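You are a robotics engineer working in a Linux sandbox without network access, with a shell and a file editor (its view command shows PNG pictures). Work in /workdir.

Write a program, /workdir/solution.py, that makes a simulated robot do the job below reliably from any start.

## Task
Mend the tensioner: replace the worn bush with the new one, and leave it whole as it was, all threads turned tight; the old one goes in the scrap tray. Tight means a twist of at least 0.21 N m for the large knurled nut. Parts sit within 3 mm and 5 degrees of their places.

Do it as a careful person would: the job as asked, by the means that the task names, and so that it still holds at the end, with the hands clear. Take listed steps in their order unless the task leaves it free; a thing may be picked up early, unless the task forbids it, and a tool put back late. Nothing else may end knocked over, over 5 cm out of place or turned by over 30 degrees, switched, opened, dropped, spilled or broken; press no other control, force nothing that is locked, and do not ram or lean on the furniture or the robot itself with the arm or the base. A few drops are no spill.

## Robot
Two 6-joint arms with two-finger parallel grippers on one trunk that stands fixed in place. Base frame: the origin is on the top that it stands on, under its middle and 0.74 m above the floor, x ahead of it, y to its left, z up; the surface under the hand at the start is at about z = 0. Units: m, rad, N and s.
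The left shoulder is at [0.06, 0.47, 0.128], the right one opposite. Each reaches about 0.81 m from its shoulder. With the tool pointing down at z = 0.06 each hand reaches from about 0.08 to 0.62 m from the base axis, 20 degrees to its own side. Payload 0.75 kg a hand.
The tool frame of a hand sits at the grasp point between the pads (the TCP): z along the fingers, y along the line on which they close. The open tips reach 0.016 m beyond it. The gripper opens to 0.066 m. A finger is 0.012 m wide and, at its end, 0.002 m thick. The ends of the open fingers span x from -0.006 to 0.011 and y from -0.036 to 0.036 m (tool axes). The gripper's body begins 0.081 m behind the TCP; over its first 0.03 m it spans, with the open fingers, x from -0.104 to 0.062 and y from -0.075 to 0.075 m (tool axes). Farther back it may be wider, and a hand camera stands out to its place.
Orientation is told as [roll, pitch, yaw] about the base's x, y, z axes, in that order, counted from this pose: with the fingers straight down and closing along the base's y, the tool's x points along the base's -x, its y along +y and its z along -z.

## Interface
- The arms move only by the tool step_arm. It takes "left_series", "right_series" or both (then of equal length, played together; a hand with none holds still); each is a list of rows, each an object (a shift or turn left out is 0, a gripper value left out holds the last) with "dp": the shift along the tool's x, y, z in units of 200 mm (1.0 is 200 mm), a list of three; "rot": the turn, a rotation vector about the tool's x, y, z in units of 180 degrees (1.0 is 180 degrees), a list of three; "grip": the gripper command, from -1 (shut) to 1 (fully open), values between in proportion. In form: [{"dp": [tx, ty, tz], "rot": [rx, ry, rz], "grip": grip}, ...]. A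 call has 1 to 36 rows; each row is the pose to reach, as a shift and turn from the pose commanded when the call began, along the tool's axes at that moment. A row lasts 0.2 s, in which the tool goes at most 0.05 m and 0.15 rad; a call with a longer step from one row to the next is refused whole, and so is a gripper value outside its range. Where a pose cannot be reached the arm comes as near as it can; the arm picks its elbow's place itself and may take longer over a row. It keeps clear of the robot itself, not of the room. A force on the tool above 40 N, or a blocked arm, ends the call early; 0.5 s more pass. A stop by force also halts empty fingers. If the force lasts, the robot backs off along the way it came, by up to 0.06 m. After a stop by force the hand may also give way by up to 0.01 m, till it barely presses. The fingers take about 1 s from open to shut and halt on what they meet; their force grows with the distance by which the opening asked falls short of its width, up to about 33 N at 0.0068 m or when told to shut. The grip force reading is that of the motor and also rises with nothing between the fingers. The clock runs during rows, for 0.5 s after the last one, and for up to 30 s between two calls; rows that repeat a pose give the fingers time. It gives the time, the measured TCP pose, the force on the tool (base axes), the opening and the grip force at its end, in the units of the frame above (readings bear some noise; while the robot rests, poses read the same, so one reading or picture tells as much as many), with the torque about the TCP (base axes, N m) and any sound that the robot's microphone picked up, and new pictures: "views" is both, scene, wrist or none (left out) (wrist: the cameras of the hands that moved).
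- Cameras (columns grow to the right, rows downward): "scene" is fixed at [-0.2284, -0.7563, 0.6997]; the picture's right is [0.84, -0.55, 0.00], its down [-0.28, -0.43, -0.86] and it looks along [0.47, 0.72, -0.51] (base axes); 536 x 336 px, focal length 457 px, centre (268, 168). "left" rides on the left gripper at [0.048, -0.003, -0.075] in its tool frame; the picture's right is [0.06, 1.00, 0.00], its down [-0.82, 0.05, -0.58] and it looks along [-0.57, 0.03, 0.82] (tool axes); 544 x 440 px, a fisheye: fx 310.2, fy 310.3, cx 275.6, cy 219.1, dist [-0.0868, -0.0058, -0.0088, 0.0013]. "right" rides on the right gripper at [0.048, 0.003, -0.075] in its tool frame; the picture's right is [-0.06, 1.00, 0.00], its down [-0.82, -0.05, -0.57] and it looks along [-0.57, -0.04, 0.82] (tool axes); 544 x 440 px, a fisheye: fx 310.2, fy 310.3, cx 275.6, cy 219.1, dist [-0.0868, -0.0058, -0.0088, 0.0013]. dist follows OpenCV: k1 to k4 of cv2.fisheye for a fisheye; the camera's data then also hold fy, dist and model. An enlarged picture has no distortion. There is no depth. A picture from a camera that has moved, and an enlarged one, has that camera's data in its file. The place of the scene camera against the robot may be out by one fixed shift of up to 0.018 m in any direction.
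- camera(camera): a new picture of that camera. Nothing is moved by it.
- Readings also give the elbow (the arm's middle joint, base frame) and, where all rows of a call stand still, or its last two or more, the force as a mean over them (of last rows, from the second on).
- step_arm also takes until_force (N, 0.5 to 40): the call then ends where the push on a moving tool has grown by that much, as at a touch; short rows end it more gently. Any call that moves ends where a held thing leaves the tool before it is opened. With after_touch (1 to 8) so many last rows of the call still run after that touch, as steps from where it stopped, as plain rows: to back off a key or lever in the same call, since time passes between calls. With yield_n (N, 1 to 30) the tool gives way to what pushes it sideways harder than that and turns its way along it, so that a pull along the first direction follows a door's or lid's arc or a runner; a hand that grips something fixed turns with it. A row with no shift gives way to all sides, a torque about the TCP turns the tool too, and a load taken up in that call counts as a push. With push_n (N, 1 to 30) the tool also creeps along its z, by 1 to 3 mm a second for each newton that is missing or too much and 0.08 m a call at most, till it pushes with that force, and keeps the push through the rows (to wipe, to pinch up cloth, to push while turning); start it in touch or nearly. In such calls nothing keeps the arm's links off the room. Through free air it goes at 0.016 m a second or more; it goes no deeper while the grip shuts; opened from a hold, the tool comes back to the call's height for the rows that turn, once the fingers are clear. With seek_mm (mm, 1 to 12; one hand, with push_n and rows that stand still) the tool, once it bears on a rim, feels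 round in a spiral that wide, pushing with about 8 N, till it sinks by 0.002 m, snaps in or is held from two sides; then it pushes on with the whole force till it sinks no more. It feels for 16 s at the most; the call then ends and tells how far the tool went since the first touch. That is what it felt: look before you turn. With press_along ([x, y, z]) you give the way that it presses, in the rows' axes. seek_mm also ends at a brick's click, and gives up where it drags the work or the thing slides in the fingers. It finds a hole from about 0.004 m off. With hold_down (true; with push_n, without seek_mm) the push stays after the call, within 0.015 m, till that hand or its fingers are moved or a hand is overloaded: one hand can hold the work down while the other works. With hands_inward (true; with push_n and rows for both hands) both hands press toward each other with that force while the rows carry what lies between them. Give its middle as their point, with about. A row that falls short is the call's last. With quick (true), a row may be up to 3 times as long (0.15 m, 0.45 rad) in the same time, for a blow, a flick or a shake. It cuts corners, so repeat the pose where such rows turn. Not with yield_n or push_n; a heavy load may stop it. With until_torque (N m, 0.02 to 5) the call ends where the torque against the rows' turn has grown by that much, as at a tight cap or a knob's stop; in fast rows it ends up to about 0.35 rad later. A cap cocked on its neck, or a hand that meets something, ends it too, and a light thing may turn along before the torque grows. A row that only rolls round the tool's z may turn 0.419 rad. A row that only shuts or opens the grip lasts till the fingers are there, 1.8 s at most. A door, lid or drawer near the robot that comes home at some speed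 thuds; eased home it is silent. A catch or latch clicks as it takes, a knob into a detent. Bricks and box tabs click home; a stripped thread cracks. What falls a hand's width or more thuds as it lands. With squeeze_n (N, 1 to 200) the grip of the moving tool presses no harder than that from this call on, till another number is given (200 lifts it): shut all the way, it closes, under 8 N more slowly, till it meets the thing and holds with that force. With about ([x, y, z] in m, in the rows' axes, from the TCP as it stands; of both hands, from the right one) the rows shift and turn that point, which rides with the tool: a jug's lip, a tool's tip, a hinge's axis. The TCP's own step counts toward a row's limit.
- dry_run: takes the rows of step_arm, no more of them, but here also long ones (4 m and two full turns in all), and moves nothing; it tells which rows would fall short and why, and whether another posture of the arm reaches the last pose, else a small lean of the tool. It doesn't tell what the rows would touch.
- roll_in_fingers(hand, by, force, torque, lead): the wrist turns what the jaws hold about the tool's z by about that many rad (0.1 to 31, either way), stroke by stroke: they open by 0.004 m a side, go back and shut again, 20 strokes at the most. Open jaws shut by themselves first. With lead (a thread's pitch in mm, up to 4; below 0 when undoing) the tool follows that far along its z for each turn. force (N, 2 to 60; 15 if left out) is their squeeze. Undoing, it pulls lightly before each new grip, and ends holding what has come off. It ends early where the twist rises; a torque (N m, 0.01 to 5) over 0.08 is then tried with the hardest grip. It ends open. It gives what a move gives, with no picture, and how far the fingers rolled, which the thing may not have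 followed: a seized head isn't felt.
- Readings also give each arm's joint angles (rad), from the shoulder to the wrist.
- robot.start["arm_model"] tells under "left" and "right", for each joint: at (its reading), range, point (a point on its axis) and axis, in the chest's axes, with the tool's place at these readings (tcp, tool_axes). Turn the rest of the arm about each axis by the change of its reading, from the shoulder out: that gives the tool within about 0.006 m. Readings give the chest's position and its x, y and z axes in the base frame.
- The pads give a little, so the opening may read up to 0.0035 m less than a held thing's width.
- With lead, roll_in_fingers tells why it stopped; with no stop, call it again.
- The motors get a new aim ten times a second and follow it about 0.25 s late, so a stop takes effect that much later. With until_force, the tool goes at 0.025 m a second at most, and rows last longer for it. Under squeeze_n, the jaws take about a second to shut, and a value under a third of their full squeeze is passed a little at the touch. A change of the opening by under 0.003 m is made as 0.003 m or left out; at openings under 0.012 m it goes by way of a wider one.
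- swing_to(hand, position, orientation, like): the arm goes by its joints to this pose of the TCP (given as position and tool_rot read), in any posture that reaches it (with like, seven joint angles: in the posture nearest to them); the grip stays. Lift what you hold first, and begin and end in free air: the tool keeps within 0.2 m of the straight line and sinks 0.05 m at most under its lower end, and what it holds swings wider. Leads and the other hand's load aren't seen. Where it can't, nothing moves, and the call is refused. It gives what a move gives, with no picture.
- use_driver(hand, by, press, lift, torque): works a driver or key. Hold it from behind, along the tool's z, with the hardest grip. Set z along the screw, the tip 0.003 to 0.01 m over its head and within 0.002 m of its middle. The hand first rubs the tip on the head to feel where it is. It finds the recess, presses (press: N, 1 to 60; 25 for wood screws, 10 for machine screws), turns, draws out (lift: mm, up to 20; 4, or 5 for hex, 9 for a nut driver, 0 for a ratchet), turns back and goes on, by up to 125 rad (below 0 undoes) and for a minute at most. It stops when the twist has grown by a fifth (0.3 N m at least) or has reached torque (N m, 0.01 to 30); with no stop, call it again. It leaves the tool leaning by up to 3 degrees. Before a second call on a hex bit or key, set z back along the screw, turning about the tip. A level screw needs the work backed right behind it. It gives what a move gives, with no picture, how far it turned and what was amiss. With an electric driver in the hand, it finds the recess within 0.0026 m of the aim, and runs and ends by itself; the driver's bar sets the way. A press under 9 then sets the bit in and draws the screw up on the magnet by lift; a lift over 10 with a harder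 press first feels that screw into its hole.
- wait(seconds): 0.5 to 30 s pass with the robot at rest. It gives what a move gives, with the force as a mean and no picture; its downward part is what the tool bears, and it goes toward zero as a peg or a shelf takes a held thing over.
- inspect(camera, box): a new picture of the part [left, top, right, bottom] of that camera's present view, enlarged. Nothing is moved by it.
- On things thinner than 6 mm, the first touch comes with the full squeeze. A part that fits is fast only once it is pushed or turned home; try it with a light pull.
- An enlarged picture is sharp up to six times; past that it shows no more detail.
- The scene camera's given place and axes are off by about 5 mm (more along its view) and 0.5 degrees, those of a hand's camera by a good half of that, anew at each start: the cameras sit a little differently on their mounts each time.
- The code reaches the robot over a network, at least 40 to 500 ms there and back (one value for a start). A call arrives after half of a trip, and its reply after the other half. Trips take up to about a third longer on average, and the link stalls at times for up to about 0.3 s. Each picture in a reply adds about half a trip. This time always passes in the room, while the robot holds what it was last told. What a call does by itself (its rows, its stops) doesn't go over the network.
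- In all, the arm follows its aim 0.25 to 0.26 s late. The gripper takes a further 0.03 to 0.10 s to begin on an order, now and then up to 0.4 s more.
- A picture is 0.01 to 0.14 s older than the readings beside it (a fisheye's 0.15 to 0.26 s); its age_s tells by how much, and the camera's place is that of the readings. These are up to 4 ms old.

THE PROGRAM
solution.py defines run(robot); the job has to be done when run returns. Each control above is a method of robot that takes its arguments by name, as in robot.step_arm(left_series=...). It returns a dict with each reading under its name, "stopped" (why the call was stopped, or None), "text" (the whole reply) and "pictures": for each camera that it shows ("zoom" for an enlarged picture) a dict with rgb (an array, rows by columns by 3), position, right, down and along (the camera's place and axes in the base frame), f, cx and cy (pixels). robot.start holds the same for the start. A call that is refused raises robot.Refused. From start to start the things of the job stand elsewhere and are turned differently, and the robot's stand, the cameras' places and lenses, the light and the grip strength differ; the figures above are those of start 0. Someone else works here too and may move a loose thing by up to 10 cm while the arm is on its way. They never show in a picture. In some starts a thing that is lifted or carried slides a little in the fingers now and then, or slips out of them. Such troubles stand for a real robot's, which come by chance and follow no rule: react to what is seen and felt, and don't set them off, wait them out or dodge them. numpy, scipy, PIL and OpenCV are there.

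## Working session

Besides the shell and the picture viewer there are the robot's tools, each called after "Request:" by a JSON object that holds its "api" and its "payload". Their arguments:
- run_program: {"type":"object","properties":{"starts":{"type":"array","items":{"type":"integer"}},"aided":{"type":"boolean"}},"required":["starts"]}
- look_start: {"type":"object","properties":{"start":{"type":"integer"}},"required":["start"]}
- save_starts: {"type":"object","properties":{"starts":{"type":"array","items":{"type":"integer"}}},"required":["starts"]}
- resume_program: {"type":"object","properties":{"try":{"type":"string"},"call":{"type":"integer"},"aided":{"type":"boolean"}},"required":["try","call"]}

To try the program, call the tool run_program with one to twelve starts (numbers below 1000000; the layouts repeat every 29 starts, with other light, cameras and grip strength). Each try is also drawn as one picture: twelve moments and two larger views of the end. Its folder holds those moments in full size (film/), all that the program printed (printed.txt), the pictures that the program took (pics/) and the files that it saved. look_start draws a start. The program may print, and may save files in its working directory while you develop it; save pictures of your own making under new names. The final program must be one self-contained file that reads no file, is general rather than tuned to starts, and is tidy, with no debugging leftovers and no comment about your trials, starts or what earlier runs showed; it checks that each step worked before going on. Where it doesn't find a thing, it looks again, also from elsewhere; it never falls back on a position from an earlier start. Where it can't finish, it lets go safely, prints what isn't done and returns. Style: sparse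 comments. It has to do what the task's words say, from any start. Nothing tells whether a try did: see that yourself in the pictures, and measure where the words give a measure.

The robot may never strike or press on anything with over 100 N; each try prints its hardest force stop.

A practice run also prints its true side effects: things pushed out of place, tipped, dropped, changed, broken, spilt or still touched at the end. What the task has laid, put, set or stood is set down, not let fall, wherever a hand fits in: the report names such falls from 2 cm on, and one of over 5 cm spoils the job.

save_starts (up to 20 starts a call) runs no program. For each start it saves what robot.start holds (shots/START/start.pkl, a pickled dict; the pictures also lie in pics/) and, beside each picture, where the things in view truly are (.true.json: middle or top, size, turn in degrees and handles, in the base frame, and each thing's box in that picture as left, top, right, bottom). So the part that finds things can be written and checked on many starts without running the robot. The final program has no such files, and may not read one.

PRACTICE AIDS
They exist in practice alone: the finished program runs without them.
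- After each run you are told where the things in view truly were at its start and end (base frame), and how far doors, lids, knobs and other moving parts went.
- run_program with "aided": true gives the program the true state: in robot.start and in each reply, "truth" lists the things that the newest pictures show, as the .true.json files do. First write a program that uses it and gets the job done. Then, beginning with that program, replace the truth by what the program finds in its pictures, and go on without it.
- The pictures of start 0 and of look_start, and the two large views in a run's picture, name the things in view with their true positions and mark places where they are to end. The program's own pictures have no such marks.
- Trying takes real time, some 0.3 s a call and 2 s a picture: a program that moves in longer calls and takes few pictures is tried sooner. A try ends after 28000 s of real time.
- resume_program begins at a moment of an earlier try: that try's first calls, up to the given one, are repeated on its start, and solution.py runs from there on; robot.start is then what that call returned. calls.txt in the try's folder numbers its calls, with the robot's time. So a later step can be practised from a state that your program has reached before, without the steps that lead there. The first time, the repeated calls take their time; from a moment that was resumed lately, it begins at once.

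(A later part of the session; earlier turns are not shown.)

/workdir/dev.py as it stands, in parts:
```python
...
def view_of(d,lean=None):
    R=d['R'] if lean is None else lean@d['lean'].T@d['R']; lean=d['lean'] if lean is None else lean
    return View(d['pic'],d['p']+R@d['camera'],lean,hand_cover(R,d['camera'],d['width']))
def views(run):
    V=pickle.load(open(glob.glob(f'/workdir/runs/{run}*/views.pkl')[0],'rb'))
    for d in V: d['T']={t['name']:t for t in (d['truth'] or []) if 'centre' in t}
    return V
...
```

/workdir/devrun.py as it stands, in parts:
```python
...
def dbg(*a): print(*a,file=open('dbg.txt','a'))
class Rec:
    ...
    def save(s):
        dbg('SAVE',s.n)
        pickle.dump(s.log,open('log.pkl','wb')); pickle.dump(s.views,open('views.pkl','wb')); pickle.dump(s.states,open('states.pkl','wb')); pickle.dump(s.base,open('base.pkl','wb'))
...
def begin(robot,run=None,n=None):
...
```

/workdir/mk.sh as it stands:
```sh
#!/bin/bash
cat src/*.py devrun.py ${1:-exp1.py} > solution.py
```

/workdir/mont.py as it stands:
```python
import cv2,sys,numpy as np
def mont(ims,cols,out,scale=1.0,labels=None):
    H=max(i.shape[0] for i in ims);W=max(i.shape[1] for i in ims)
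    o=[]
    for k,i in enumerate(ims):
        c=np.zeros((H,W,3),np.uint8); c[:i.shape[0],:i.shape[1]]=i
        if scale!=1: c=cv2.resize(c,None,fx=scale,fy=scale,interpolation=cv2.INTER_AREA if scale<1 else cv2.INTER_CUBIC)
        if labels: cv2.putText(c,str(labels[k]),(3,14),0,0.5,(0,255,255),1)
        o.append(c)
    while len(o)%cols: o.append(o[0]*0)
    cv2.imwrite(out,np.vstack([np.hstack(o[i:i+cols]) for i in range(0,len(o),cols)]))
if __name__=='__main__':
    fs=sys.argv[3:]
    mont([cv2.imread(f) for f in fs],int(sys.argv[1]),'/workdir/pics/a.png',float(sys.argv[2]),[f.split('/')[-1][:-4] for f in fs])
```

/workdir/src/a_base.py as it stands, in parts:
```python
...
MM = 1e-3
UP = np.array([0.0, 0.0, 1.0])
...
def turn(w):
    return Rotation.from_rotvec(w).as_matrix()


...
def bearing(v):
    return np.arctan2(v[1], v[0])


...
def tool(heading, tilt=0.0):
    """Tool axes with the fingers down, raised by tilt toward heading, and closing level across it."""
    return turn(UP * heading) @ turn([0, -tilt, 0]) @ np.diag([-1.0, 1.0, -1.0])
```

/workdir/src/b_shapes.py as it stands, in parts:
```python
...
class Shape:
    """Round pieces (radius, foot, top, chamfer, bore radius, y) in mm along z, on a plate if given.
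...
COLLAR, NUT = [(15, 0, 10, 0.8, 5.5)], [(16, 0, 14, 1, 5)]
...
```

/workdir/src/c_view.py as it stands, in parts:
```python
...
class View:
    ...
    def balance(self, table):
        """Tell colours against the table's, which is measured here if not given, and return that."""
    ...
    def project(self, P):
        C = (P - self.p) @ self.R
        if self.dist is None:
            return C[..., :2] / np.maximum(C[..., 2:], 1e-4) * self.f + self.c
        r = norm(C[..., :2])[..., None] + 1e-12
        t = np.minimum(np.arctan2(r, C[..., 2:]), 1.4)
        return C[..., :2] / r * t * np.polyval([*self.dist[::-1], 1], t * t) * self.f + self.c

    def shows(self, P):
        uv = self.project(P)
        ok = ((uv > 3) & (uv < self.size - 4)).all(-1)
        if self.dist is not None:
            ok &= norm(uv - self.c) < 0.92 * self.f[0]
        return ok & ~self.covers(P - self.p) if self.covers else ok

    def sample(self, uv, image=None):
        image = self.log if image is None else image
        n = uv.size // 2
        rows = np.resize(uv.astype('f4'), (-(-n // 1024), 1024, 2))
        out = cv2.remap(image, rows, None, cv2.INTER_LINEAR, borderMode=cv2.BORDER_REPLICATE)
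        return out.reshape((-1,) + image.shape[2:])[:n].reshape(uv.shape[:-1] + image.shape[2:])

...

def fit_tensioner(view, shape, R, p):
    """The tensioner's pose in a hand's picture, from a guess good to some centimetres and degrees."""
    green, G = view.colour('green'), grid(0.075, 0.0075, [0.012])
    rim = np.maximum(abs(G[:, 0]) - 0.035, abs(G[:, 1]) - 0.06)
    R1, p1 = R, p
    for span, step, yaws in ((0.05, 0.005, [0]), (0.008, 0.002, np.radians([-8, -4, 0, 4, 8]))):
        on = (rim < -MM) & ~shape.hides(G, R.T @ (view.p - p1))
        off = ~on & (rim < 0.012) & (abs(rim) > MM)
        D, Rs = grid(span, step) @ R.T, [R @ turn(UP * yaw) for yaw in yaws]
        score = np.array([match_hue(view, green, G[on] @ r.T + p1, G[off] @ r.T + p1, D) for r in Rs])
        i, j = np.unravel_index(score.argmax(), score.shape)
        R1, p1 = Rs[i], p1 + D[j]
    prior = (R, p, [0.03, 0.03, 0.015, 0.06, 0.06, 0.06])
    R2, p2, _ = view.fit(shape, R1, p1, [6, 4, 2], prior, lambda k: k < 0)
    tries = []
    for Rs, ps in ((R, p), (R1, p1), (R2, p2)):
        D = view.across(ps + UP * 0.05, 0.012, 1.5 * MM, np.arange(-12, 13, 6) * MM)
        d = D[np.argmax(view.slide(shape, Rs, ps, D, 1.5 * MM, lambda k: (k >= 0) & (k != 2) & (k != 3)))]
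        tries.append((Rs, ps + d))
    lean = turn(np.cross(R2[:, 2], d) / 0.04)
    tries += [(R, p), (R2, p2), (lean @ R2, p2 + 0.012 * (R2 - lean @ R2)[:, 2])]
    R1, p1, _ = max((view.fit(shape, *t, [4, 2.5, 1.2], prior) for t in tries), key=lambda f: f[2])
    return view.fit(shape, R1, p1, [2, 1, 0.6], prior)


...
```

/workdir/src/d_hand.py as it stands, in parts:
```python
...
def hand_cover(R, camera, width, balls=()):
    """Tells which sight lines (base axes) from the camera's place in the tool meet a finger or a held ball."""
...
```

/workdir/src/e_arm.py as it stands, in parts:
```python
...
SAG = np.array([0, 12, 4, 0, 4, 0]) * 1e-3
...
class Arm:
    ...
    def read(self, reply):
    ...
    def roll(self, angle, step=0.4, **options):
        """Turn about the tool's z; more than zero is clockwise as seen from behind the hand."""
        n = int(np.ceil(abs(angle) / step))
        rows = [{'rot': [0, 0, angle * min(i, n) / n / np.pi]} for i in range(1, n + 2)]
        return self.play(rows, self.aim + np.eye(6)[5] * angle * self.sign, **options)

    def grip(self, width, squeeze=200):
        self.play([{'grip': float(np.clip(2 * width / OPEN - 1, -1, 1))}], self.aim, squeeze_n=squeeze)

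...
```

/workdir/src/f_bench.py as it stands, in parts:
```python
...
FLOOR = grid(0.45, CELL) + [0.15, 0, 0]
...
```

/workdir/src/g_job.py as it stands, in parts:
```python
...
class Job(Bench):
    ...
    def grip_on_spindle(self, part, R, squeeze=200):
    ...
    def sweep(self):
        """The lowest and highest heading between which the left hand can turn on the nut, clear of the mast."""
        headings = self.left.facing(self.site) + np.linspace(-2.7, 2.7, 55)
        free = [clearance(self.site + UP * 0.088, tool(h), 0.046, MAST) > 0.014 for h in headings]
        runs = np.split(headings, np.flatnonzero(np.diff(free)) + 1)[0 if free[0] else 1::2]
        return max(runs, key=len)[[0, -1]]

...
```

Request:
{"api": "resume_program", "payload": {"try": "028_start58", "call": 378}}

```text
start 58: the program ran to its end; ended at 608 s after 66 calls; force stops 1, the hardest at 46 N; side effects: jockey nut is still touched; picture: runs/030_start58/film.png
truly, at the start (base frame, m): jockey pulley middle [0.16, 0.09, 0.037], turned -90.0 degrees; new bush middle [0.075, 0.152, 0.017], turned -11.0 degrees; steel end collar middle [0.16, 0.09, 0.065], turned -90.0 degrees; large knurled nut middle [0.16, 0.09, 0.077], turned -90.0 degrees; worn bush middle [0.16, 0.09, 0.043], turned -90.0 degrees; scrap tray top [0.139, -0.085, 0.004], turned -115.0 degrees; bronze billet middle [0.56, -0.41, 0.031], turned -90.0 degrees; leaflet middle [0.462, 0.148, 0.133], turned -77.0 degrees; axle grease tin middle [0.55, 0.56, 0.035], turned -5.0 degrees
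truly, at the end (base frame, m): jockey pulley middle [0.16, 0.09, 0.037], turned -90.0 degrees; new bush middle [0.16, 0.09, 0.044], turned -1.0 degrees; steel end collar middle [0.16, 0.09, 0.065], turned -91.0 degrees; large knurled nut middle [0.16, 0.09, 0.077], turned 55.0 degrees; worn bush middle [0.135, -0.087, 0.021], turned 46.0 degrees; scrap tray top [0.139, -0.085, 0.004], turned -115.0 degrees; scrap tray middle [0.139, -0.085, 0.015], turned -115.0 degrees; leaflet middle [0.462, 0.148, 0.133], turned -77.0 degrees; bronze billet middle [0.56, -0.41, 0.031], turned -90.0 degrees
```

```bash
cd /workdir; cut -c1-200 runs/030_start58/dbg.txt | grep -v "goto\|close\|roll-"
```

```text
-4.035250440717183 1.3647495592828167
   T v0 4 0.48 d [ 0.83  0.11 -3.63] [-0.08  1.43  0.27]
   T v1 4 0.48 d [-0.43  0.91  0.66] [-0.41 -0.77 -0.81]
grip 5.1
    s-1 f0 [ 0.08 -0.06 -1.2 ] foot76.8 [ 1.7 -5.7  6.9] 0.04
 roll5.40 None l #11 t494 p[155.3  79.9  94.2] w31.6 F[ 1.  -5.6  2.3] T[0.19 0.13 0.09] lag-3
turned 5.398274786683906 0.07671125682529636 None
grip 6.9
    s-1 f0 [-0.2   0.04 -0.09] foot76.6 [ 1.  -2.7  2.8] 0.0
 roll5.40 None l #20 t513 p[154.9  80.1  92.7] w31.6 F[0.3 1.5 4.1] T[-0.03  0.07  0.08] lag-10
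turned 5.384739002238993 0.07542574508109728 None
grip 5.8
    s-1 f0 [-0.16 -0.14 -0.57] foot74.9 [-0.4 -2.1  6.8] -0.03
 roll5.40 None l #28 t530 p[155.1  80.1  91.3] w31.6 F[-0.9 -0.7  4.8] T[ 0.23 -0.01  0.05] lag-1
turned 5.393425740232402 0.0741381595309617 None
grip 6.7
    s-1 f0 [-0.28 -0.22 -1.58] foot72.6 [ 0.7 -2.1  2.9] -0.03
 roll5.40 None l #36 t547 p[155.7  78.9  88.7] w31.6 F[ 0.5 -2.6  2.1] T[-0.09 -0.06  0.02] lag-5
turned 5.393519776921985 0.07285055153122015 None
grip 6.7
    s-1 f0 [ 0.29 -0.43 -0.84] foot72.0 [0.1 1.7 5.6] 0.02
 roll5.40 None l #43 t562 p[156.2  78.8  88.5] w31.6 F[ 0.9 -1.9 -0.2] T[-0.32  0.03  0.04] lag-10
turned 5.38588817587135 0.07156476544202497 None
grip 7.1
    s-1 f0 [-0.39 -0.03 -0.07] foot71.5 [ 0.1 -2.   7.5] 0.02
 roll5.40 None l #50 t575 p[154.9  79.9  87.2] w31.6 F[ 0.2 -0.7  5.3] T[0.04 0.12 0.11] lag-9
turned 5.392895011115261 0.07027730659413305 None
grip 6.4
    s-1 f0 [-0.05 -0.05 -0.36] foot69.9 [ 2.1 -5.4  3.5] -0.01
 roll5.40 None l #57 t590 p[155.3  79.6  86.6] w31.6 F[ 2.4 -6.7  3. ] T[ 0.07 -0.01  0.04] lag-4
turned 5.3948686245813136 0.07 None
grip 8.7
    s-1 f0 [ 0.01 -0.14 -1.12] foot68.9 [-0.4  0.6  2.5] -0.01
STOP 66 stopped in row 14 (left hand): the torque grew by the amount asked; the commanded pose is now the measured one
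 roll5.40 stopped in row 14 (left hand): the torque grew by the amount asked; the commanded pose is now the measured one l #66 t608 p[162.7  79.5  85.4] w30.4 F[-1.9 -0.4  0.7] T[-0.33 -0.02  0.  ] la
turned 4.581757982112049 0.07 None
===== seated 66
SAVE 66
```

```bash
cd /workdir; python3 -c "
import pickle
L=pickle.load(open('runs/030_start58/log.pkl','rb'))
print({k:v for k,v in L[-1][1].items() if k!='left_series'}); print(L[-1][2]['text'][:1500]); print(L[-2][2]['text'][:400])
"; cat runs/030_start58/printed.txt | tail -5
```

```text
{'until_torque': 0.1}
time_s: 607.7
left_position: [0.1627, 0.0797, 0.0856]
left_tool_rot: [0.037, 0.054, 3.075]
left_wrist_force: [-1.9, -0.4, 0.7]
left_torque: [-0.33, -0.02, 0.0]
left_gripper_width: 0.0304
left_grasp_force: 6.0
left_joint angles: [1.333, 0.208, 0.0, 1.791, -0.045, 1.091, -1.855]
left_elbow: [0.088, 0.353, 0.409]
right_position: [0.287, -0.3129, 0.2953]
right_tool_rot: [-0.031, -0.077, 0.601]
right_wrist_force: [-0.4, 0.3, 0.9]
right_torque: [-0.02, -0.01, -0.01]
right_gripper_width: 0.0478
right_grasp_force: 0.0
right_joint angles: [0.628, -0.302, 0.0, 1.665, -0.033, 1.705, 0.023]
right_elbow: [0.0339, -0.4891, 0.4319]
left joints allow a turn about the tool's z of: [1.047, -4.887]
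chest position: [0.0001, -0.0002, 0.128]
chest axes: [[1.0, 0.0, 0.0], [0.0, 1.0, 0.0], [0.0, 0.0, 1.0]]
stops so far: 1, the hardest at 46 N
stopped in row 14 (left hand): the torque grew by the amount asked; the commanded pose is now the measured one
time_s: 602.8
left_position: [0.1555, 0.0803, 0.0863]
left_tool_rot: [-0.049, 0.026, 1.364]
left_wrist_force: [-0.4, 0.6, 2.5]
left_torque: [-0.24, -0.05, -0.01]
left_gripper_width: 0.0316
left_grasp_force: 6.3
left_joint angles: [1.347, 0.204, 0.0, 1.792, -0.038, 1.101, 2.726]
left_elbow: [0.0862, 0.3541, 0.4102]
right_position: [0.287, -0.3129, 0.2953]
right_tool_rot: [-0.031, -0.077, 0.601]
rig
```

```bash
cd /workdir; wc -l runs/030_start58/calls.txt; tail -9 runs/030_start58/calls.txt; cat > exp1.py <<'E'
import traceback
def run(robot):
  J=begin(robot,'030_start58',66)
  try:
    arm,nut,(low,high)=J.left,J.nut,J.sweep(); R=tool(high)
    arm.held=None; arm.aim=arm.q+SAG
    J.grip_on_spindle(nut,R,4)
    arm.roll(2.8,until_torque=0.1)
    for i in range(16):
        q=arm.q[5]
        stop=arm.roll(0.12,0.04); dbg('turned %.3f'%abs(arm.q[5]-q),RB.last['left_grasp_force'],RB.last.get('heard'))
  except Exception as e: dbg(traceback.format_exc()); print(repr(e))
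  finally: RB.save()
E
./mk.sh
```

```text
444 runs/030_start58/calls.txt
436 591.5 s step_arm
437 592.5 s step_arm
438 596.1 s step_arm
439 597.1 s step_arm
440 598.2 s step_arm
441 599.2 s step_arm
442 601.3 s step_arm
443 602.8 s step_arm
444 607.7 s step_arm
```

```bash
cd /workdir; sed -i 's/arm.roll(2.8,/arm.roll(3.2,/' exp1.py; ./mk.sh
```

```text
(no output)
```

Request:
{"api": "resume_program", "payload": {"try": "030_start58", "call": 438}}

```text
start 58: the program ran to its end; ended at 627 s after 21 calls; force stops 0; side effects: jockey nut is still touched; picture: runs/031_start58/film.png
truly, at the start (base frame, m): jockey pulley middle [0.16, 0.09, 0.037], turned -90.0 degrees; new bush middle [0.075, 0.152, 0.017], turned -11.0 degrees; steel end collar middle [0.16, 0.09, 0.065], turned -90.0 degrees; large knurled nut middle [0.16, 0.09, 0.077], turned -90.0 degrees; worn bush middle [0.16, 0.09, 0.043], turned -90.0 degrees; scrap tray top [0.139, -0.085, 0.004], turned -115.0 degrees; bronze billet middle [0.56, -0.41, 0.031], turned -90.0 degrees; leaflet middle [0.462, 0.148, 0.133], turned -77.0 degrees; axle grease tin middle [0.55, 0.56, 0.035], turned -5.0 degrees
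truly, at the end (base frame, m): jockey pulley middle [0.16, 0.09, 0.037], turned -90.0 degrees; new bush middle [0.16, 0.09, 0.044], turned -1.0 degrees; steel end collar middle [0.16, 0.09, 0.065], turned -91.0 degrees; large knurled nut middle [0.16, 0.09, 0.077], turned 46.0 degrees; worn bush middle [0.135, -0.087, 0.021], turned 46.0 degrees; scrap tray top [0.139, -0.085, 0.004], turned -115.0 degrees; scrap tray middle [0.139, -0.085, 0.015], turned -115.0 degrees; leaflet middle [0.462, 0.148, 0.133], turned -77.0 degrees; bronze billet middle [0.56, -0.41, 0.031], turned -90.0 degrees
```

```bash
cd /workdir; cut -c1-200 runs/031_start58/dbg.txt | grep -v "goto\|close" | paste - - | sed 's/  */ /g'
```

```text
 roll3.20 None l #5 t604 p[155.4 79.4 88.6] w31.6 F[ 0.7 -0.5 0.5] T[-0.3 0.06 0.07] lag-6	 roll0.12 None l #6 t606 p[155.7 80. 88.8] w31.9 F[-0.1 -2.6 0.2] T[ 0.02 -0.09 0.01] lag-8
turned 0.118 4.7 None	 roll0.12 None l #7 t607 p[155.7 80.3 88.7] w31.9 F[ 1.2 -4.8 3.3] T[0.27 0.2 0.12] lag-11
turned 0.117 4.6 None	 roll0.12 None l #8 t609 p[156.2 80.2 88.6] w31.9 F[ 1.4 -4.5 2.2] T[0.24 0.23 0.12] lag-14
turned 0.117 4.4 None	 roll0.12 None l #9 t610 p[156.2 80.2 88.6] w31.9 F[0. 1.3 1. ] T[-0.24 -0.09 0.01] lag-3
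turned 0.131 4.2 None	 roll0.12 None l #10 t612 p[156.5 80.3 88.6] w31.9 F[-0.5 1.1 0.1] T[-0.26 -0.12 0.01] lag-10
turned 0.114 5.1 None	 roll0.12 None l #11 t613 p[157.1 80.8 88.6] w31.6 F[ 1.8 -5.2 1.4] T[0.24 0.16 0.09] lag-14
turned 0.115 4.0 None	 roll0.12 None l #12 t614 p[158.3 81.2 88.6] w31.6 F[ 1.3 -0.2 -0.3] T[-0.03 -0.08 0.04] lag-7
turned 0.127 3.9 None	 roll0.12 None l #13 t616 p[159.3 81.2 88.5] w31.3 F[ 1.5 1.1 -0.3] T[-0.08 -0.09 0. ] lag-6
turned 0.121 3.7 None	 roll0.12 None l #14 t617 p[160.7 81.3 88.6] w31.0 F[ 1.6 -2.8 -0.8] T[0.17 0.06 0.11] lag-5
turned 0.122 2.0 None	 roll0.12 None l #15 t619 p[162.7 81.5 88.6] w31.0 F[ 3.5 -4.3 -1.2] T[0.19 0.1 0.1 ] lag-9
turned 0.115 2.0 None	 roll0.12 None l #16 t620 p[163.6 81.1 88.6] w31.3 F[ 3.6 -7.9 -0.8] T[0.18 0.08 0.14] lag-15
turned 0.114 2.4 None	 roll0.12 None l #17 t622 p[164.7 80.4 89.2] w31.6 F[ 4. -3.8 -4.7] T[ 0.2 -0.08 0.12] lag-14
turned 0.121 3.7 None	 roll0.12 None l #18 t623 p[164.7 79.7 90.1] w31.6 F[ 2.9 -4. -5. ] T[-0.01 -0.02 0.17] lag-20
turned 0.113 4.3 None	 roll0.12 None l #19 t624 p[164.4 78.4 90.4] w31.6 F[ 4.7 -10.1 -2.6] T[ 0.15 -0.03 0.15] lag-19
turned 0.121 3.9 None	 roll0.12 None l #20 t626 p[163.7 77.1 90.6] w31.3 F[ 3.1 -8.7 -0.2] T[ 0.19 -0.03 0.12] lag-16
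turned 0.123 3.0 None	 roll0.12 None l #21 t627 p[159.3 77. 90.6] w31.3 F[ 1.6 -1.9 -0.7] T[-0.36 0.01 0.08] lag-15
turned 0.121 2.1 None	SAVE 21
```

```bash
cd /workdir; cat > exp1.py <<'E'
import traceback
def run(robot):
  J=begin(robot,'030_start58',66)
  try:
    arm,nut,(low,high)=J.left,J.nut,J.sweep(); R=tool(high)
    arm.held=None; arm.aim=arm.q+SAG
    J.grip_on_spindle(nut,R)
    arm.roll(3.3,until_torque=0.2); q=arm.q[5]
    for i in range(14):
        stop=arm.roll(0.04,0.04); dbg('turned %.3f'%abs(arm.q[5]-q),RB.last['left_grasp_force'],RB.last.get('heard'))
    for i in range(30):
        stop=arm.roll(0.03,0.04); dbg('turned %.3f'%abs(arm.q[5]-q),RB.last['left_grasp_force'],RB.last.get('heard'))
  except Exception as e: dbg(traceback.format_exc()); print(repr(e))
  finally: RB.save()
E
./mk.sh
```

```text
(no output)
```

Request:
{"api": "resume_program", "payload": {"try": "030_start58", "call": 438}}

```text
start 58: the program ran to its end; ended at 648 s after 49 calls; force stops 0; side effects: jockey nut is still touched; picture: runs/032_start58/film.png
truly, at the start (base frame, m): jockey pulley middle [0.16, 0.09, 0.037], turned -90.0 degrees; new bush middle [0.075, 0.152, 0.017], turned -11.0 degrees; steel end collar middle [0.16, 0.09, 0.065], turned -90.0 degrees; large knurled nut middle [0.16, 0.09, 0.077], turned -90.0 degrees; worn bush middle [0.16, 0.09, 0.043], turned -90.0 degrees; scrap tray top [0.139, -0.085, 0.004], turned -115.0 degrees; bronze billet middle [0.56, -0.41, 0.031], turned -90.0 degrees; leaflet middle [0.462, 0.148, 0.133], turned -77.0 degrees; axle grease tin middle [0.55, 0.56, 0.035], turned -5.0 degrees
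truly, at the end (base frame, m): jockey pulley middle [0.16, 0.09, 0.037], turned -90.0 degrees; new bush middle [0.16, 0.09, 0.044], turned -1.0 degrees; steel end collar middle [0.16, 0.09, 0.065], turned -91.0 degrees; large knurled nut middle [0.16, 0.09, 0.077], turned 21.0 degrees; worn bush middle [0.135, -0.087, 0.021], turned 46.0 degrees; scrap tray top [0.139, -0.085, 0.004], turned -115.0 degrees; scrap tray middle [0.139, -0.085, 0.015], turned -115.0 degrees; leaflet middle [0.462, 0.148, 0.133], turned -77.0 degrees; bronze billet middle [0.56, -0.41, 0.031], turned -90.0 degrees
```

```bash
cd /workdir; cut -c1-200 runs/032_start58/dbg.txt | grep -v "goto\|close" | tail -n +2| paste - - | sed 's/  */ /g; s/roll0.0. None l #[0-9]* t[0-9]* //'
```

```text
 p[155.1 78.4 86.9] w30.7 F[ 1.3 -3.8 -1.4] T[-0.34 0.05 0.12] lag-7	turned 0.037 33.2 None
 p[155.2 78.4 87. ] w30.7 F[ 0.5 -2.5 -0.5] T[-0.35 0.06 0.06] lag-7	turned 0.077 32.7 None
 p[155.1 78.2 86.6] w30.7 F[ 0.1 -2.5 -0.7] T[-0.4 0.04 0.12] lag-11	turned 0.113 33.1 None
 p[155.1 78.4 86.5] w30.7 F[ 0.5 -2.8 -1.2] T[-0.36 0.08 0.08] lag-10	turned 0.154 33.3 None
 p[155. 78.6 86.6] w30.7 F[ 0.9 -6.5 -0.2] T[-0.31 0.01 0.08] lag-7	turned 0.197 33.6 None
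 p[155. 78.5 86.7] w30.7 F[ 0.9 -3.7 -0.9] T[-0.4 0.01 0.09] lag-8	turned 0.236 33.0 None
 p[154.9 78.5 86.6] w30.7 F[-0.1 -3.3 -0.4] T[-0.44 0.03 0.12] lag-11	turned 0.273 33.5 None
 p[155.2 78.3 86.8] w30.7 F[ 1.2 -3.4 -1.1] T[-0.38 0.13 0.11] lag-6	turned 0.318 32.5 None
 p[155.1 78.5 86.9] w30.7 F[-0.1 -3.1 -0.7] T[-0.45 0. 0.09] lag-8	turned 0.356 33.2 None
 p[155.1 78.5 86.9] w30.7 F[ 0.8 -4.3 -0.5] T[-0.31 0. 0.07] lag-9	turned 0.395 33.3 None
 p[155.1 78.6 86.7] w30.7 F[-0.2 -4.1 -0.5] T[-0.31 0.01 0.09] lag-9	turned 0.435 32.8 None
 p[154.6 78.5 86.7] w30.7 F[ 0.5 -7.6 0.5] T[-0.21 0.04 0.08] lag-8	turned 0.476 32.6 None
 p[154.7 78.5 86.8] w30.7 F[-0.6 -3.5 -2.9] T[-0.47 -0.09 0.09] lag-6	turned 0.518 32.8 None
 p[154.7 78.5 86.8] w30.7 F[-0.7 -0.4 -3.9] T[-0.59 -0.11 0.09] lag-7	turned 0.557 33.4 None
 p[154.6 78.6 86.7] w30.7 F[ 0.3 -5. -0.2] T[-0.25 -0.25 0.04] lag-2	turned 0.592 33.2 None
 p[154.6 78.5 86.7] w30.7 F[-0.9 -4.4 0. ] T[-0.33 -0.26 0.03] lag-3	turned 0.621 33.6 None
 p[154.6 78.5 86.8] w30.7 F[-0.2 -4.1 -0.4] T[-0.3 -0.25 0.06] lag-3	turned 0.651 33.0 None
 p[154.8 78.7 86.6] w30.7 F[-0.3 -4. -0.7] T[-0.28 -0.2 0.02] lag-4	turned 0.680 33.1 None
 p[154.8 78.6 86.7] w30.7 F[ 0.9 -8.1 0. ] T[-0.05 -0.13 -0.01] lag0	turned 0.714 32.3 None
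 p[154.9 78.7 86.7] w30.7 F[-0.5 -8.2 0. ] T[ 0.02 -0.16 0.05] lag-0	turned 0.744 32.9 None
 p[154.3 78.9 86.5] w30.7 F[ 2.3 -10.1 -0.4] T[ 0.09 -0.16 0.05] lag-1	turned 0.773 33.2 None
 p[154.7 79. 86.5] w30.7 F[ 0.9 -7.7 0.4] T[-0.02 -0.15 0.08] lag-3	turned 0.801 33.5 None
 p[154.6 79. 86.5] w30.7 F[-0.7 -7.4 0.8] T[-0.16 -0.19 0.06] lag-3	turned 0.831 33.0 None
 p[154.6 79. 86.6] w30.7 F[ 0.8 -7. 0.1] T[-0.2 -0.22 0. ] lag-4	turned 0.860 33.2 None
 p[154.7 79.1 86.5] w30.7 F[-0.9 -4.2 -0.1] T[-0.36 -0.26 0.07] lag0	turned 0.894 33.3 None
 p[154.7 79. 86.6] w30.7 F[ 0.8 -7.4 0. ] T[-0.14 -0.17 0. ] lag1	turned 0.925 32.9 None
 p[154.5 79.1 86.4] w30.7 F[ 0.2 -8. -0.2] T[-0.13 -0.2 0.05] lag-1	turned 0.953 33.2 None
 p[154.5 79. 86.5] w30.7 F[-0.1 -4.8 -0.9] T[-0.36 -0.19 0.01] lag-3	turned 0.981 32.4 None
 p[154.5 79. 86.5] w30.7 F[ 0.5 -7.4 0.1] T[-0.22 -0.14 0.03] lag-5	turned 1.009 33.0 None
 p[154.5 79.1 86.4] w30.7 F[ 2.1 -11.1 -0.3] T[ 0. -0.09 0.06] lag-0	turned 1.044 32.8 None
 p[154.8 79.1 86.5] w30.7 F[ 0.6 -7.3 0.5] T[-0.07 -0.13 0.06] lag-1	turned 1.073 32.4 None
 p[154.4 79.2 86.8] w30.7 F[ 0.9 -7.8 0.2] T[-0.1 -0.12 0.05] lag1	turned 1.105 32.7 None
 p[154.2 79.5 86.7] w30.7 F[ 0.3 -7.3 0.4] T[-0.03 -0.15 0.04] lag2	turned 1.136 32.4 None
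 p[154.7 79.6 86.7] w30.7 F[ 0.4 -7.9 0.5] T[-0.02 -0.11 0.03] lag4	turned 1.168 32.8 None
 p[154.5 79.6 86.6] w30.7 F[ 0.1 -4.8 -1. ] T[-0.35 0.15 0.14] lag-9	turned 1.185 33.2 None
 p[154.2 79.5 86.7] w30.7 F[-0.6 -4.7 -0.3] T[ 0. -0.08 0.02] lag3	turned 1.227 33.5 None
 p[154.7 79.7 86.6] w30.7 F[ 1.3 -9.2 0.1] T[-0.05 -0.11 0.04] lag3	turned 1.257 33.1 None
 p[154.6 79.7 86.6] w30.7 F[ 1. -8.2 0.5] T[-0.07 0.24 0.09] lag-12	turned 1.272 33.0 None
 p[154.4 79.5 86.7] w30.7 F[ 1.2 -4.3 0. ] T[-0.27 -0.15 0.02] lag-5	turned 1.309 32.8 None
 p[154.5 79.6 86.6] w30.7 F[ 0.3 -5.3 -0.5] T[-0.3 -0.16 0.01] lag2	turned 1.346 32.7 None
 p[154.6 79.7 86.5] w30.7 F[ 0.6 -6.7 -0.7] T[-0.14 -0.14 0.01] lag-2	turned 1.372 33.2 None
 p[154.7 79.6 86.6] w30.7 F[ 0.8 -9.3 1.2] T[0.3 0.17 0.15] lag-9	turned 1.395 33.7 None
 p[154.6 79.8 86.2] w30.7 F[ 0.1 -5.2 0. ] T[ 0.06 -0.12 0.04] lag-1	turned 1.433 32.9 None
 p[154.7 79.8 86.2] w30.7 F[ 0. -4.2 -0.2] T[ 0.03 -0.12 0.06] lag0	turned 1.464 33.1 None
SAVE 49	
```

```bash
cd /workdir; tail -1 runs/032_start58/calls.txt; cat > exp1.py <<'E'
import traceback
def run(robot):
  J=begin(robot,'030_start58',66)
  try:
    arm,nut,(low,high)=J.left,J.nut,J.sweep(); R=tool(high)
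    arm.held=None; arm.aim=arm.q+SAG
    arm.grip(0.048); arm.roll(-4.7)
    J.grip_on_spindle(nut,R)
    q=arm.q[5]; step=0.07; n=0
    for i in range(70):
        stop=arm.roll(step,0.07); dbg('turned %.3f'%abs(arm.q[5]-q),RB.last['left_grasp_force'],RB.last.get('heard'))
        if abs(arm.torque[2])>0.18: step=0.04; n+=1
        if n>22: break
  except Exception as e: dbg(traceback.format_exc()); print(repr(e))
  finally: RB.save()
E
./mk.sh
```

```text
487 648.2 s step_arm
```

Request:
{"api": "resume_program", "payload": {"try": "032_start58", "call": 487}}

```text
start 58: the program ran to its end; ended at 704 s after 52 calls; force stops 0; side effects: jockey nut is still touched; picture: runs/033_start58/film.png
truly, at the start (base frame, m): jockey pulley middle [0.16, 0.09, 0.037], turned -90.0 degrees; new bush middle [0.075, 0.152, 0.017], turned -11.0 degrees; steel end collar middle [0.16, 0.09, 0.065], turned -90.0 degrees; large knurled nut middle [0.16, 0.09, 0.077], turned -90.0 degrees; worn bush middle [0.16, 0.09, 0.043], turned -90.0 degrees; scrap tray top [0.139, -0.085, 0.004], turned -115.0 degrees; bronze billet middle [0.56, -0.41, 0.031], turned -90.0 degrees; leaflet middle [0.462, 0.148, 0.133], turned -77.0 degrees; axle grease tin middle [0.55, 0.56, 0.035], turned -5.0 degrees
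truly, at the end (base frame, m): jockey pulley middle [0.16, 0.09, 0.037], turned -90.0 degrees; new bush middle [0.16, 0.09, 0.043], turned -2.0 degrees; steel end collar middle [0.16, 0.09, 0.065], turned -99.0 degrees; large knurled nut middle [0.16, 0.09, 0.077], turned -60.0 degrees; worn bush middle [0.135, -0.087, 0.021], turned 46.0 degrees; scrap tray top [0.139, -0.085, 0.004], turned -115.0 degrees; scrap tray middle [0.139, -0.085, 0.015], turned -115.0 degrees; leaflet middle [0.462, 0.148, 0.133], turned -77.0 degrees; bronze billet middle [0.56, -0.41, 0.031], turned -90.0 degrees
Dropped(<<run_path>.Arm object at 0x7f249cfbcd70>)
```

```bash
cd /workdir; cut -c1-200 runs/033_start58/dbg.txt | grep -v "goto\|close" | tail -n +2| paste - - | sed 's/  */ /g; s/roll0.0. None l #[0-9]* t[0-9]* //' | tail -30
```

```text
 p[156. 79.8 92.4] w30.7 F[ 0.3 -6.2 -4.8] T[0.05 0.1 0.35] lag-44	turned 1.419 33.0 None
 p[155.6 79.8 92.4] w31.0 F[ 0. -3.6 -5.4] T[-0.34 -0.06 0.28] lag-40	turned 1.463 33.6 None
 p[155.4 79.9 92.5] w31.0 F[ 1.1 -7.5 -0.1] T[-0.18 0.1 0.34] lag-52	turned 1.491 32.9 None
 p[154.8 79.8 92.4] w31.0 F[-0.8 -7.7 0.3] T[-0.2 -0.02 0.38] lag-47	turned 1.536 33.0 None
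 p[154.2 79.7 92.3] w31.0 F[-1.1 -5.1 -0.9] T[-0.16 0.01 0.41] lag-54	turned 1.569 32.4 None
 p[154. 79.8 92.2] w31.0 F[-1.5 -4.2 -0.4] T[-0.28 -0.03 0.42] lag-57	turned 1.606 33.0 None
 p[153.1 79.9 92.2] w30.7 F[-1.8 -3.7 0.2] T[-0.2 -0.02 0.4 ] lag-48	turned 1.655 32.9 None
 p[152.6 80.6 92.3] w30.7 F[-2.6 -0.8 -3.7] T[-0.46 0. 0.23] lag-31	turned 1.712 32.8 None
 p[152. 80.7 92.3] w30.7 F[-2.4 -1.9 -1.3] T[-0.19 -0.08 0.28] lag-34	turned 1.749 33.0 None
 p[151.8 80.9 92.3] w30.7 F[-0.9 -5.9 0.2] T[0.22 0.02 0.38] lag-49	turned 1.774 33.4 None
 p[151.4 81.2 92.3] w30.7 F[-2.3 -2.2 0.2] T[-0.06 0.06 0.36] lag-49	turned 1.814 33.0 None
 p[151. 82.2 92.1] w30.2 F[-2.4 -0.3 0.1] T[ 0. -0.03 0.17] lag-23	turned 1.880 33.2 None
 p[150.5 82.2 92.2] w29.9 F[-3.5 5.6 0. ] T[-0.29 -0.02 0.26] lag-33	turned 1.910 33.0 None
 p[150.2 82.7 92.1] w29.9 F[-3.9 2.9 0.1] T[-0.22 -0.01 0.27] lag-38	turned 1.945 33.2 None
 p[149.4 83.5 92. ] w29.3 F[-2.3 -0.8 1.4] T[-0.08 0.12 0.17] lag-26	turned 1.997 33.1 None
 p[149.1 84.1 92. ] w29.0 F[-3.8 2.9 2.2] T[ 0.11 -0.05 0.19] lag-29	turned 2.034 32.8 None
 p[149.2 84.4 91.9] w28.7 F[-5.3 4.8 0.7] T[ 0. -0.04 0.25] lag-33	turned 2.070 32.8 None
 p[148.5 85. 91.9] w28.1 F[-4.6 7.6 1.2] T[-0.09 0.1 0.15] lag-20	turned 2.123 32.8 None
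 p[148.4 85.7 91.8] w27.5 F[-5.5 12.5 -0.2] T[-0.15 0.06 0.05] lag-17	turned 2.166 33.0 None
 p[148.2 86.4 91.9] w27.0 F[-5.1 7.4 4.8] T[ 0.25 -0.01 0.25] lag-29	turned 2.194 33.5 None
 p[148.2 86.8 91.9] w26.7 F[-5.2 6.4 5.3] T[0.22 0.02 0.32] lag-39	turned 2.223 33.4 None
 p[148. 87.5 92. ] w26.4 F[-4.8 8.6 1.4] T[0.11 0.01 0.27] lag-41	turned 2.262 32.8 None
 p[148.5 88.8 91.5] w25.2 F[-6.2 15.1 4.3] T[-0.01 0.03 0.17] lag-23	turned 2.320 33.1 None
Traceback (most recent call last):	 File "solution.py", line 1276, in run
 File "solution.py", line 503, in play	 raise Dropped(self)
<run_path>.Dropped: <<run_path>.Arm object at 0x7f249cfbcd70>	
SAVE 52	
```

```bash
cd /workdir; cut -c1-200 runs/033_start58/dbg.txt | head -4;  cut -c1-200 runs/033_start58/dbg.txt | grep -v "goto\|close" | tail -n +2| paste - - | sed 's/  */ /g; s/roll0.0. None l #[0-9]* t[0-9]* //' | head -22 | tail -12
```

```text
 roll-4.70 None l #2 t653 p[156.8  82.1  86.5] w47.6 F[ 0.3 -1.3  0.3] T[ 0.16  0.03 -0.02] lag3
 goto True [ 0.28 -1.16  4.91] l #5 t656 p[155.9  79.2  92.3] w47.6 F[  1.3 -10.8   0.6] T[ 0.31 -0.02  0.01]
 close nut True l #6 t657 p[155.5  79.3  92.3] w30.7 F[ 0.3 -6.3 -1.1] T[ 0.17 -0.01 -0.01]
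 roll0.07 None l #7 t658 p[155.5  79.3  92.2] w30.7 F[ 0.3 -2.4 -0.2] T[ 0.05 -0.09  0.01] lag-6
 p[155.1 79.5 92.3] w30.7 F[ 1.4 -5.5 -3.2] T[0. 0.24 0.13] lag-13	turned 0.760 33.1 None
 p[155.1 79.5 92.2] w30.7 F[ 1.2 -4.9 -3.1] T[-0.05 0.23 0.11] lag-17	turned 0.826 32.9 None
 p[155.1 79.8 92.1] w30.7 F[ 0.4 -2.3 -5.2] T[-0.25 -0.15 0.01] lag-10	turned 0.903 33.0 None
 p[155.2 79.5 92.2] w30.7 F[ 1.1 -4.7 -1.3] T[0.11 0.23 0.11] lag-16	turned 0.967 32.9 None
 p[155.1 79.8 92. ] w30.7 F[-0.5 -4. -4.4] T[-0.2 -0.12 0.05] lag-11	turned 1.042 33.1 None
 p[155. 79.4 92.2] w30.7 F[ 0.5 -4.7 -4.8] T[-0.06 0.15 0.11] lag-20	turned 1.103 32.9 None
 p[155.1 79.6 92.1] w30.7 F[ 0.6 -3.7 -8.4] T[-0.25 -0.16 0. ] lag-9	turned 1.184 33.0 None
 p[155.2 79.5 92.2] w30.7 F[ 0.4 -4.9 -3.5] T[-0.03 0.12 0.21] lag-25	turned 1.238 33.0 None
 p[155.2 79.5 92.2] w30.7 F[ 0.3 -4.8 -6.4] T[-0.23 -0.12 0.15] lag-27	turned 1.276 33.2 None
 p[155.1 79.7 92.3] w30.7 F[ 0.7 -4. -5.5] T[-0.2 0.09 0.24] lag-37	turned 1.306 32.5 None
 p[155.1 79.8 92.3] w30.7 F[ 1.4 -4.1 -4.5] T[-0.16 0.08 0.35] lag-41	turned 1.342 33.3 None
 p[155.3 79.8 92.4] w30.7 F[-1. -1.5 -5.5] T[-0.28 0.03 0.31] lag-40	turned 1.382 32.2 None
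```

```bash
cd /workdir; cat > t8.py <<'E'
from dev import *
for r in ('028_start53','028_start57','028_start58'):
    V=views(r); o=[]
    for d in V:
        for sh,R,p,s,vp,vR in d.get('fits',[]):
            if sh['plate'] and d['side']=='left' and d['p'][2]<0.16: o.append('%.1f'%((p+R[:,2]*.05)[2]*1e3))
    print(r,V[0]['camera']*1e3,' '.join(o))
    print('   held',[l.split(']')[0][8:] for l in open(f'runs/{r}/dbg.txt') if 'held [' in l][::2])
    L=pickle.load(open(f'runs/{r}/log.pkl','rb'))
E
python3 t8.py; for s in 53 57 58; do grep -B4 "FEEL pulley" runs/028_start$s/dbg.txt | cut -c1-100;  grep -A1 "FEEL pulley" runs/028_start$s/dbg.txt | tail -1| cut -c1-100; done
```

```text
028_start53 [ 46.14  -2.27 -74.36] 50.2 50.5 50.7 50.9 50.8 50.5 49.9 50.7 51.0 50.1 55.0
   held [' 0.27  0.07 15.5 ', ' 1.21  0.11 17.73', ' 2.22  0.07 41.09', ' 1.96 -0.03 41.03', ' 1.64  0.03 41.11', ' 9.98 -0.01 38.69']
028_start57 [ 41.22  -3.49 -71.32] 48.0 47.8 47.2 48.0 47.8 47.4 47.8 48.9 48.2 47.9 47.9 48.1 45.2 49.5
   held [' 0.9   0.11 16.56', ' 2.09  0.27 16.39', ' 1.27  0.15 39.4 ', ' 2.74 -0.09 42.34', ' 1.41  0.21 41.52', ' 2.67  0.12 40.33', ' 0.53  0.09 40.12', ' 2.23  0.14 41.23', ' 2.36  0.09 41.16', ' 3.46  0.34 20.  ', ' 1.14  0.16 16.41', ' 1.42  0.17 16.41']
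028_start58 [ 47.49  -2.36 -74.92] 50.5 50.5 51.2 50.4 51.1 50.7 50.5 53.4 51.0 51.1 50.6 50.2 51.0 52.6 52.8
   held [' 0.8   0.12 17.51', ' 1.21  0.07 17.33', '-1.4   0.13 40.48', ' 2.53  0.03 40.38', ' 1.93  0.09 41.62', ' 2.36  0.03 41.88', ' 4.08 -0.02 18.53', ' 3.99  0.07 18.52', ' 0.27  0.09 17.7 ']
    s-3 f-0 [ 0.05  0.23 -7.04]  [-0.4 -0.2  4.1] 0.0
    s-3 f-0 [ 0.05 -0.1  -9.14]  [-0.3 -0.7  6.8] -0.02
    s-3 f-0 [ 0.31 -0.29 -9.27]  [ 0.2 -0.1 13. ] 0.07
    s-3 f-2 [ 0.3  -0.52 -9.21]  [-1.  -0.2 16.3] 0.11
FEEL pulley 0.04616023049912549
===== fit_collar call 598 t 751.6
FEEL bush 0.05950356619610099
    s-3 f-0 [-0.09 -0.01 -3.17]  [-1.7  3.5  1.3] -0.02
    s-3 f-0 [ 0.51 -0.62 -3.48]  [ 0.7 -1.3 11.5] 0.08
    s-3 f-2 [ 0.4  -0.61 -3.5 ]  [ 0.3 -1.  13.2] 0.07
FEEL pulley 0.05067370310070615
===== fit_collar call 409 t 585.3
 goto True [-0.11  0.95 -2.82] l #302 t399 p[160.6  77.8  85.6] w22.0 F[ 0.7  0.2 -5.1] T[-0.29 -0.0
    s-3 f-0 [ 0.28 -0.78 -3.19]  [ 0.5 -0.4  8.2] 0.08
    s-3 f-0 [ 0.21 -0.56 -3.13]  [-0.6 -1.5 15.9] 0.13
    s-3 f-2 [ 0.24 -0.66 -2.94]  [-0.2  0.3 19.2] 0.13
FEEL pulley 0.050902068550946526
===== fit_collar call 308 t 406.4
```

```bash
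cd /workdir; python3 - <<'E'
p='src/c_view.py'; s=open(p).read()
s=s.replace("def fit_tensioner(view, shape, R, p):","def fit_tensioner(view, shape, R, p, depth):")
s=s.replace("prior = (R, p, [0.03, 0.03, 0.015, 0.06, 0.06, 0.06])","prior = (R, p, [0.03, 0.03, depth, 0.06, 0.06, 0.06])")
s=s.replace('from a guess good to some centimetres and degrees."""','from a guess good to some centimetres, and to depth in height."""')
s=s.replace("np.arange(-12, 13, 6) * MM)","np.linspace(-0.8, 0.8, 5) * depth)")
open(p,'w').write(s)
E
cat > t8.py <<'E'
from dev import *
for r in ('028_start53','028_start57','028_start58'):
    V=views(r); Z=[]; print(r)
    for i,d in enumerate(V):
        for sh,R,p,s,vp,vR in d.get('fits',[]):
            if sh['plate'] and d['side']=='left' and d['p'][2]<0.16:
                if len(Z)<4: Z.append(p[2]); continue
                S=Shape(*NUT); S.__dict__.update(sh); v=view_of(d); v.balance(tab if 0 else np.median(v.sample(v.project(FLOOR[v.shows(FLOOR)]),np.dstack([v.log[...,:2]-v.log[...,1:],v.log.mean(2)])),0))
                if d['held']:
                    bush='bush' in d['held']
                    v.covers=hand_cover(d['R'],d['camera'],d['width'],np.array([[2,0,12.5,17],[2,0,29,16.5]] if bush else [[1.5,0,11,17]])*MM)
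                R1,p1,s1=fit_tensioner(v,S,turn(UP*bearing(R[:,0])),np.r_[p[:2],np.median(Z)],0.0002)
                top=lambda R,p:(p+R[:,2]*.07)*1e3
                print(i,d['held'],'z%.0f'%(d['p'][2]*1e3),'%.2f'%s,top(R,p),np.degrees(R[:2,2]),'| %.2f'%s1,top(R1,p1),np.degrees(R1[:2,2]))
E
python3 t8.py
```

```text
028_start53
18 None z147 0.52 [50.99 80.79 70.81] [0.53 0.51] | 0.52 [50.95 80.81 70.66] [0.52 0.52]
19 None z111 0.47 [50.65 80.89 70.5 ] [-0.61 -0.35] | 0.47 [50.66 80.88 70.55] [-0.61 -0.34]
20 None z84 0.49 [49.82 80.79 69.94] [0.41 0.25] | 0.48 [50.04 80.7  70.35] [0.5  0.21]
37 new bush z155 0.54 [52.29 78.63 70.68] [ 2.37 -2.68] | 0.54 [52.3  78.61 70.46] [ 2.4  -2.71]
38 new bush z136 0.54 [54.37 75.65 70.97] [-0.79  0.53] | 0.54 [54.4  75.55 70.62] [-0.75  0.43]
40 new bush z108 0.52 [52.74 77.72 70.1 ] [-0.23  0.15] | 0.54 [52.72 77.83 70.52] [-0.25  0.27]
42 new bush z103 0.54 [52.52 79.66 74.95] [-1.5   1.31] | 0.39 [52.59 77.84 70.77] [-2.36 -0.04]
028_start57
41 None z145 0.49 [316.27  43.11  67.79] [-1.26  0.12] | 0.49 [316.26  43.12  67.83] [-1.25  0.12]
42 None z106 0.48 [314.68  43.64  67.37] [-0.12 -0.24] | 0.48 [314.58  43.62  67.72] [-0.19 -0.16]
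43 None z83 0.50 [315.27  43.75  67.84] [0.25 0.29] | 0.50 [315.27  43.76  67.86] [0.26 0.3 ]
60 new bush z146 0.59 [314.45  44.56  68.86] [1.01 0.59] | 0.59 [314.41  44.56  68.15] [1.07 0.56]
61 new bush z132 0.55 [315.26  44.95  68.18] [ 0.1  -0.13] | 0.56 [315.28  44.93  67.96] [ 0.15 -0.14]
63 new bush z105 0.54 [315.47  44.84  67.89] [0.12 0.14] | 0.55 [315.39  44.86  67.89] [0.06 0.15]
69 collar z124 0.54 [315.67  44.43  67.9 ] [-0.26 -0.67] | 0.54 [315.68  44.44  67.86] [-0.25 -0.66]
71 collar z109 0.54 [315.78  43.63  68.07] [ 0.25 -0.15] | 0.54 [315.74  43.62  67.94] [ 0.23 -0.15]
77 nut z122 0.56 [316.65  44.02  65.16] [0.03 0.98] | 0.53 [315.43  43.9   67.88] [-2.26  0.81]
79 nut z104 0.52 [315.65  43.68  69.51] [-1.33 -1.51] | 0.51 [315.67  44.    67.9 ] [-1.44 -1.11]
028_start58
18 None z148 0.54 [155.08  79.77  71.12] [1.24 0.58] | 0.54 [154.99  79.84  70.57] [1.22 0.43]
19 None z111 0.51 [156.5   80.73  70.71] [-0.03  0.15] | 0.50 [156.45  80.76  70.57] [-0.05  0.17]
20 None z86 0.52 [155.9   79.86  70.53] [ 0.08 -0.39] | 0.52 [155.89  79.86  70.49] [ 0.07 -0.41]
37 new bush z151 0.55 [158.82  80.1   73.41] [ 0.26 -0.09] | 0.53 [159.49  79.41  70.62] [ 0.7  -0.86]
38 new bush z140 0.56 [159.8   80.    70.98] [ 0.92 -0.7 ] | 0.55 [159.79  79.88  70.51] [ 0.89 -0.86]
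40 new bush z110 0.56 [159.88  79.83  71.15] [0.09 0.39] | 0.55 [159.82  79.63  70.55] [0.05 0.16]
42 new bush z107 0.55 [159.92  80.18  70.57] [-0.11 -0.16] | 0.55 [159.89  80.15  70.49] [-0.13 -0.2 ]
48 collar z126 0.54 [160.58  78.39  70.22] [ 0.05 -1.52] | 0.53 [160.6   78.57  70.43] [ 0.08 -1.3 ]
50 collar z113 0.51 [158.68  78.53  70.98] [-1.26  1.41] | 0.50 [158.54  78.3   70.49] [-1.42  1.14]
56 nut z126 0.53 [156.05  79.47  72.55] [-1.53  0.14] | 0.51 [157.48  79.55  70.31] [0.11 0.15]
58 nut z115 0.55 [154.17  78.67  72.8 ] [-0.17 -0.4 ] | 0.54 [155.21  79.    70.36] [ 1.33 -0.12]
```

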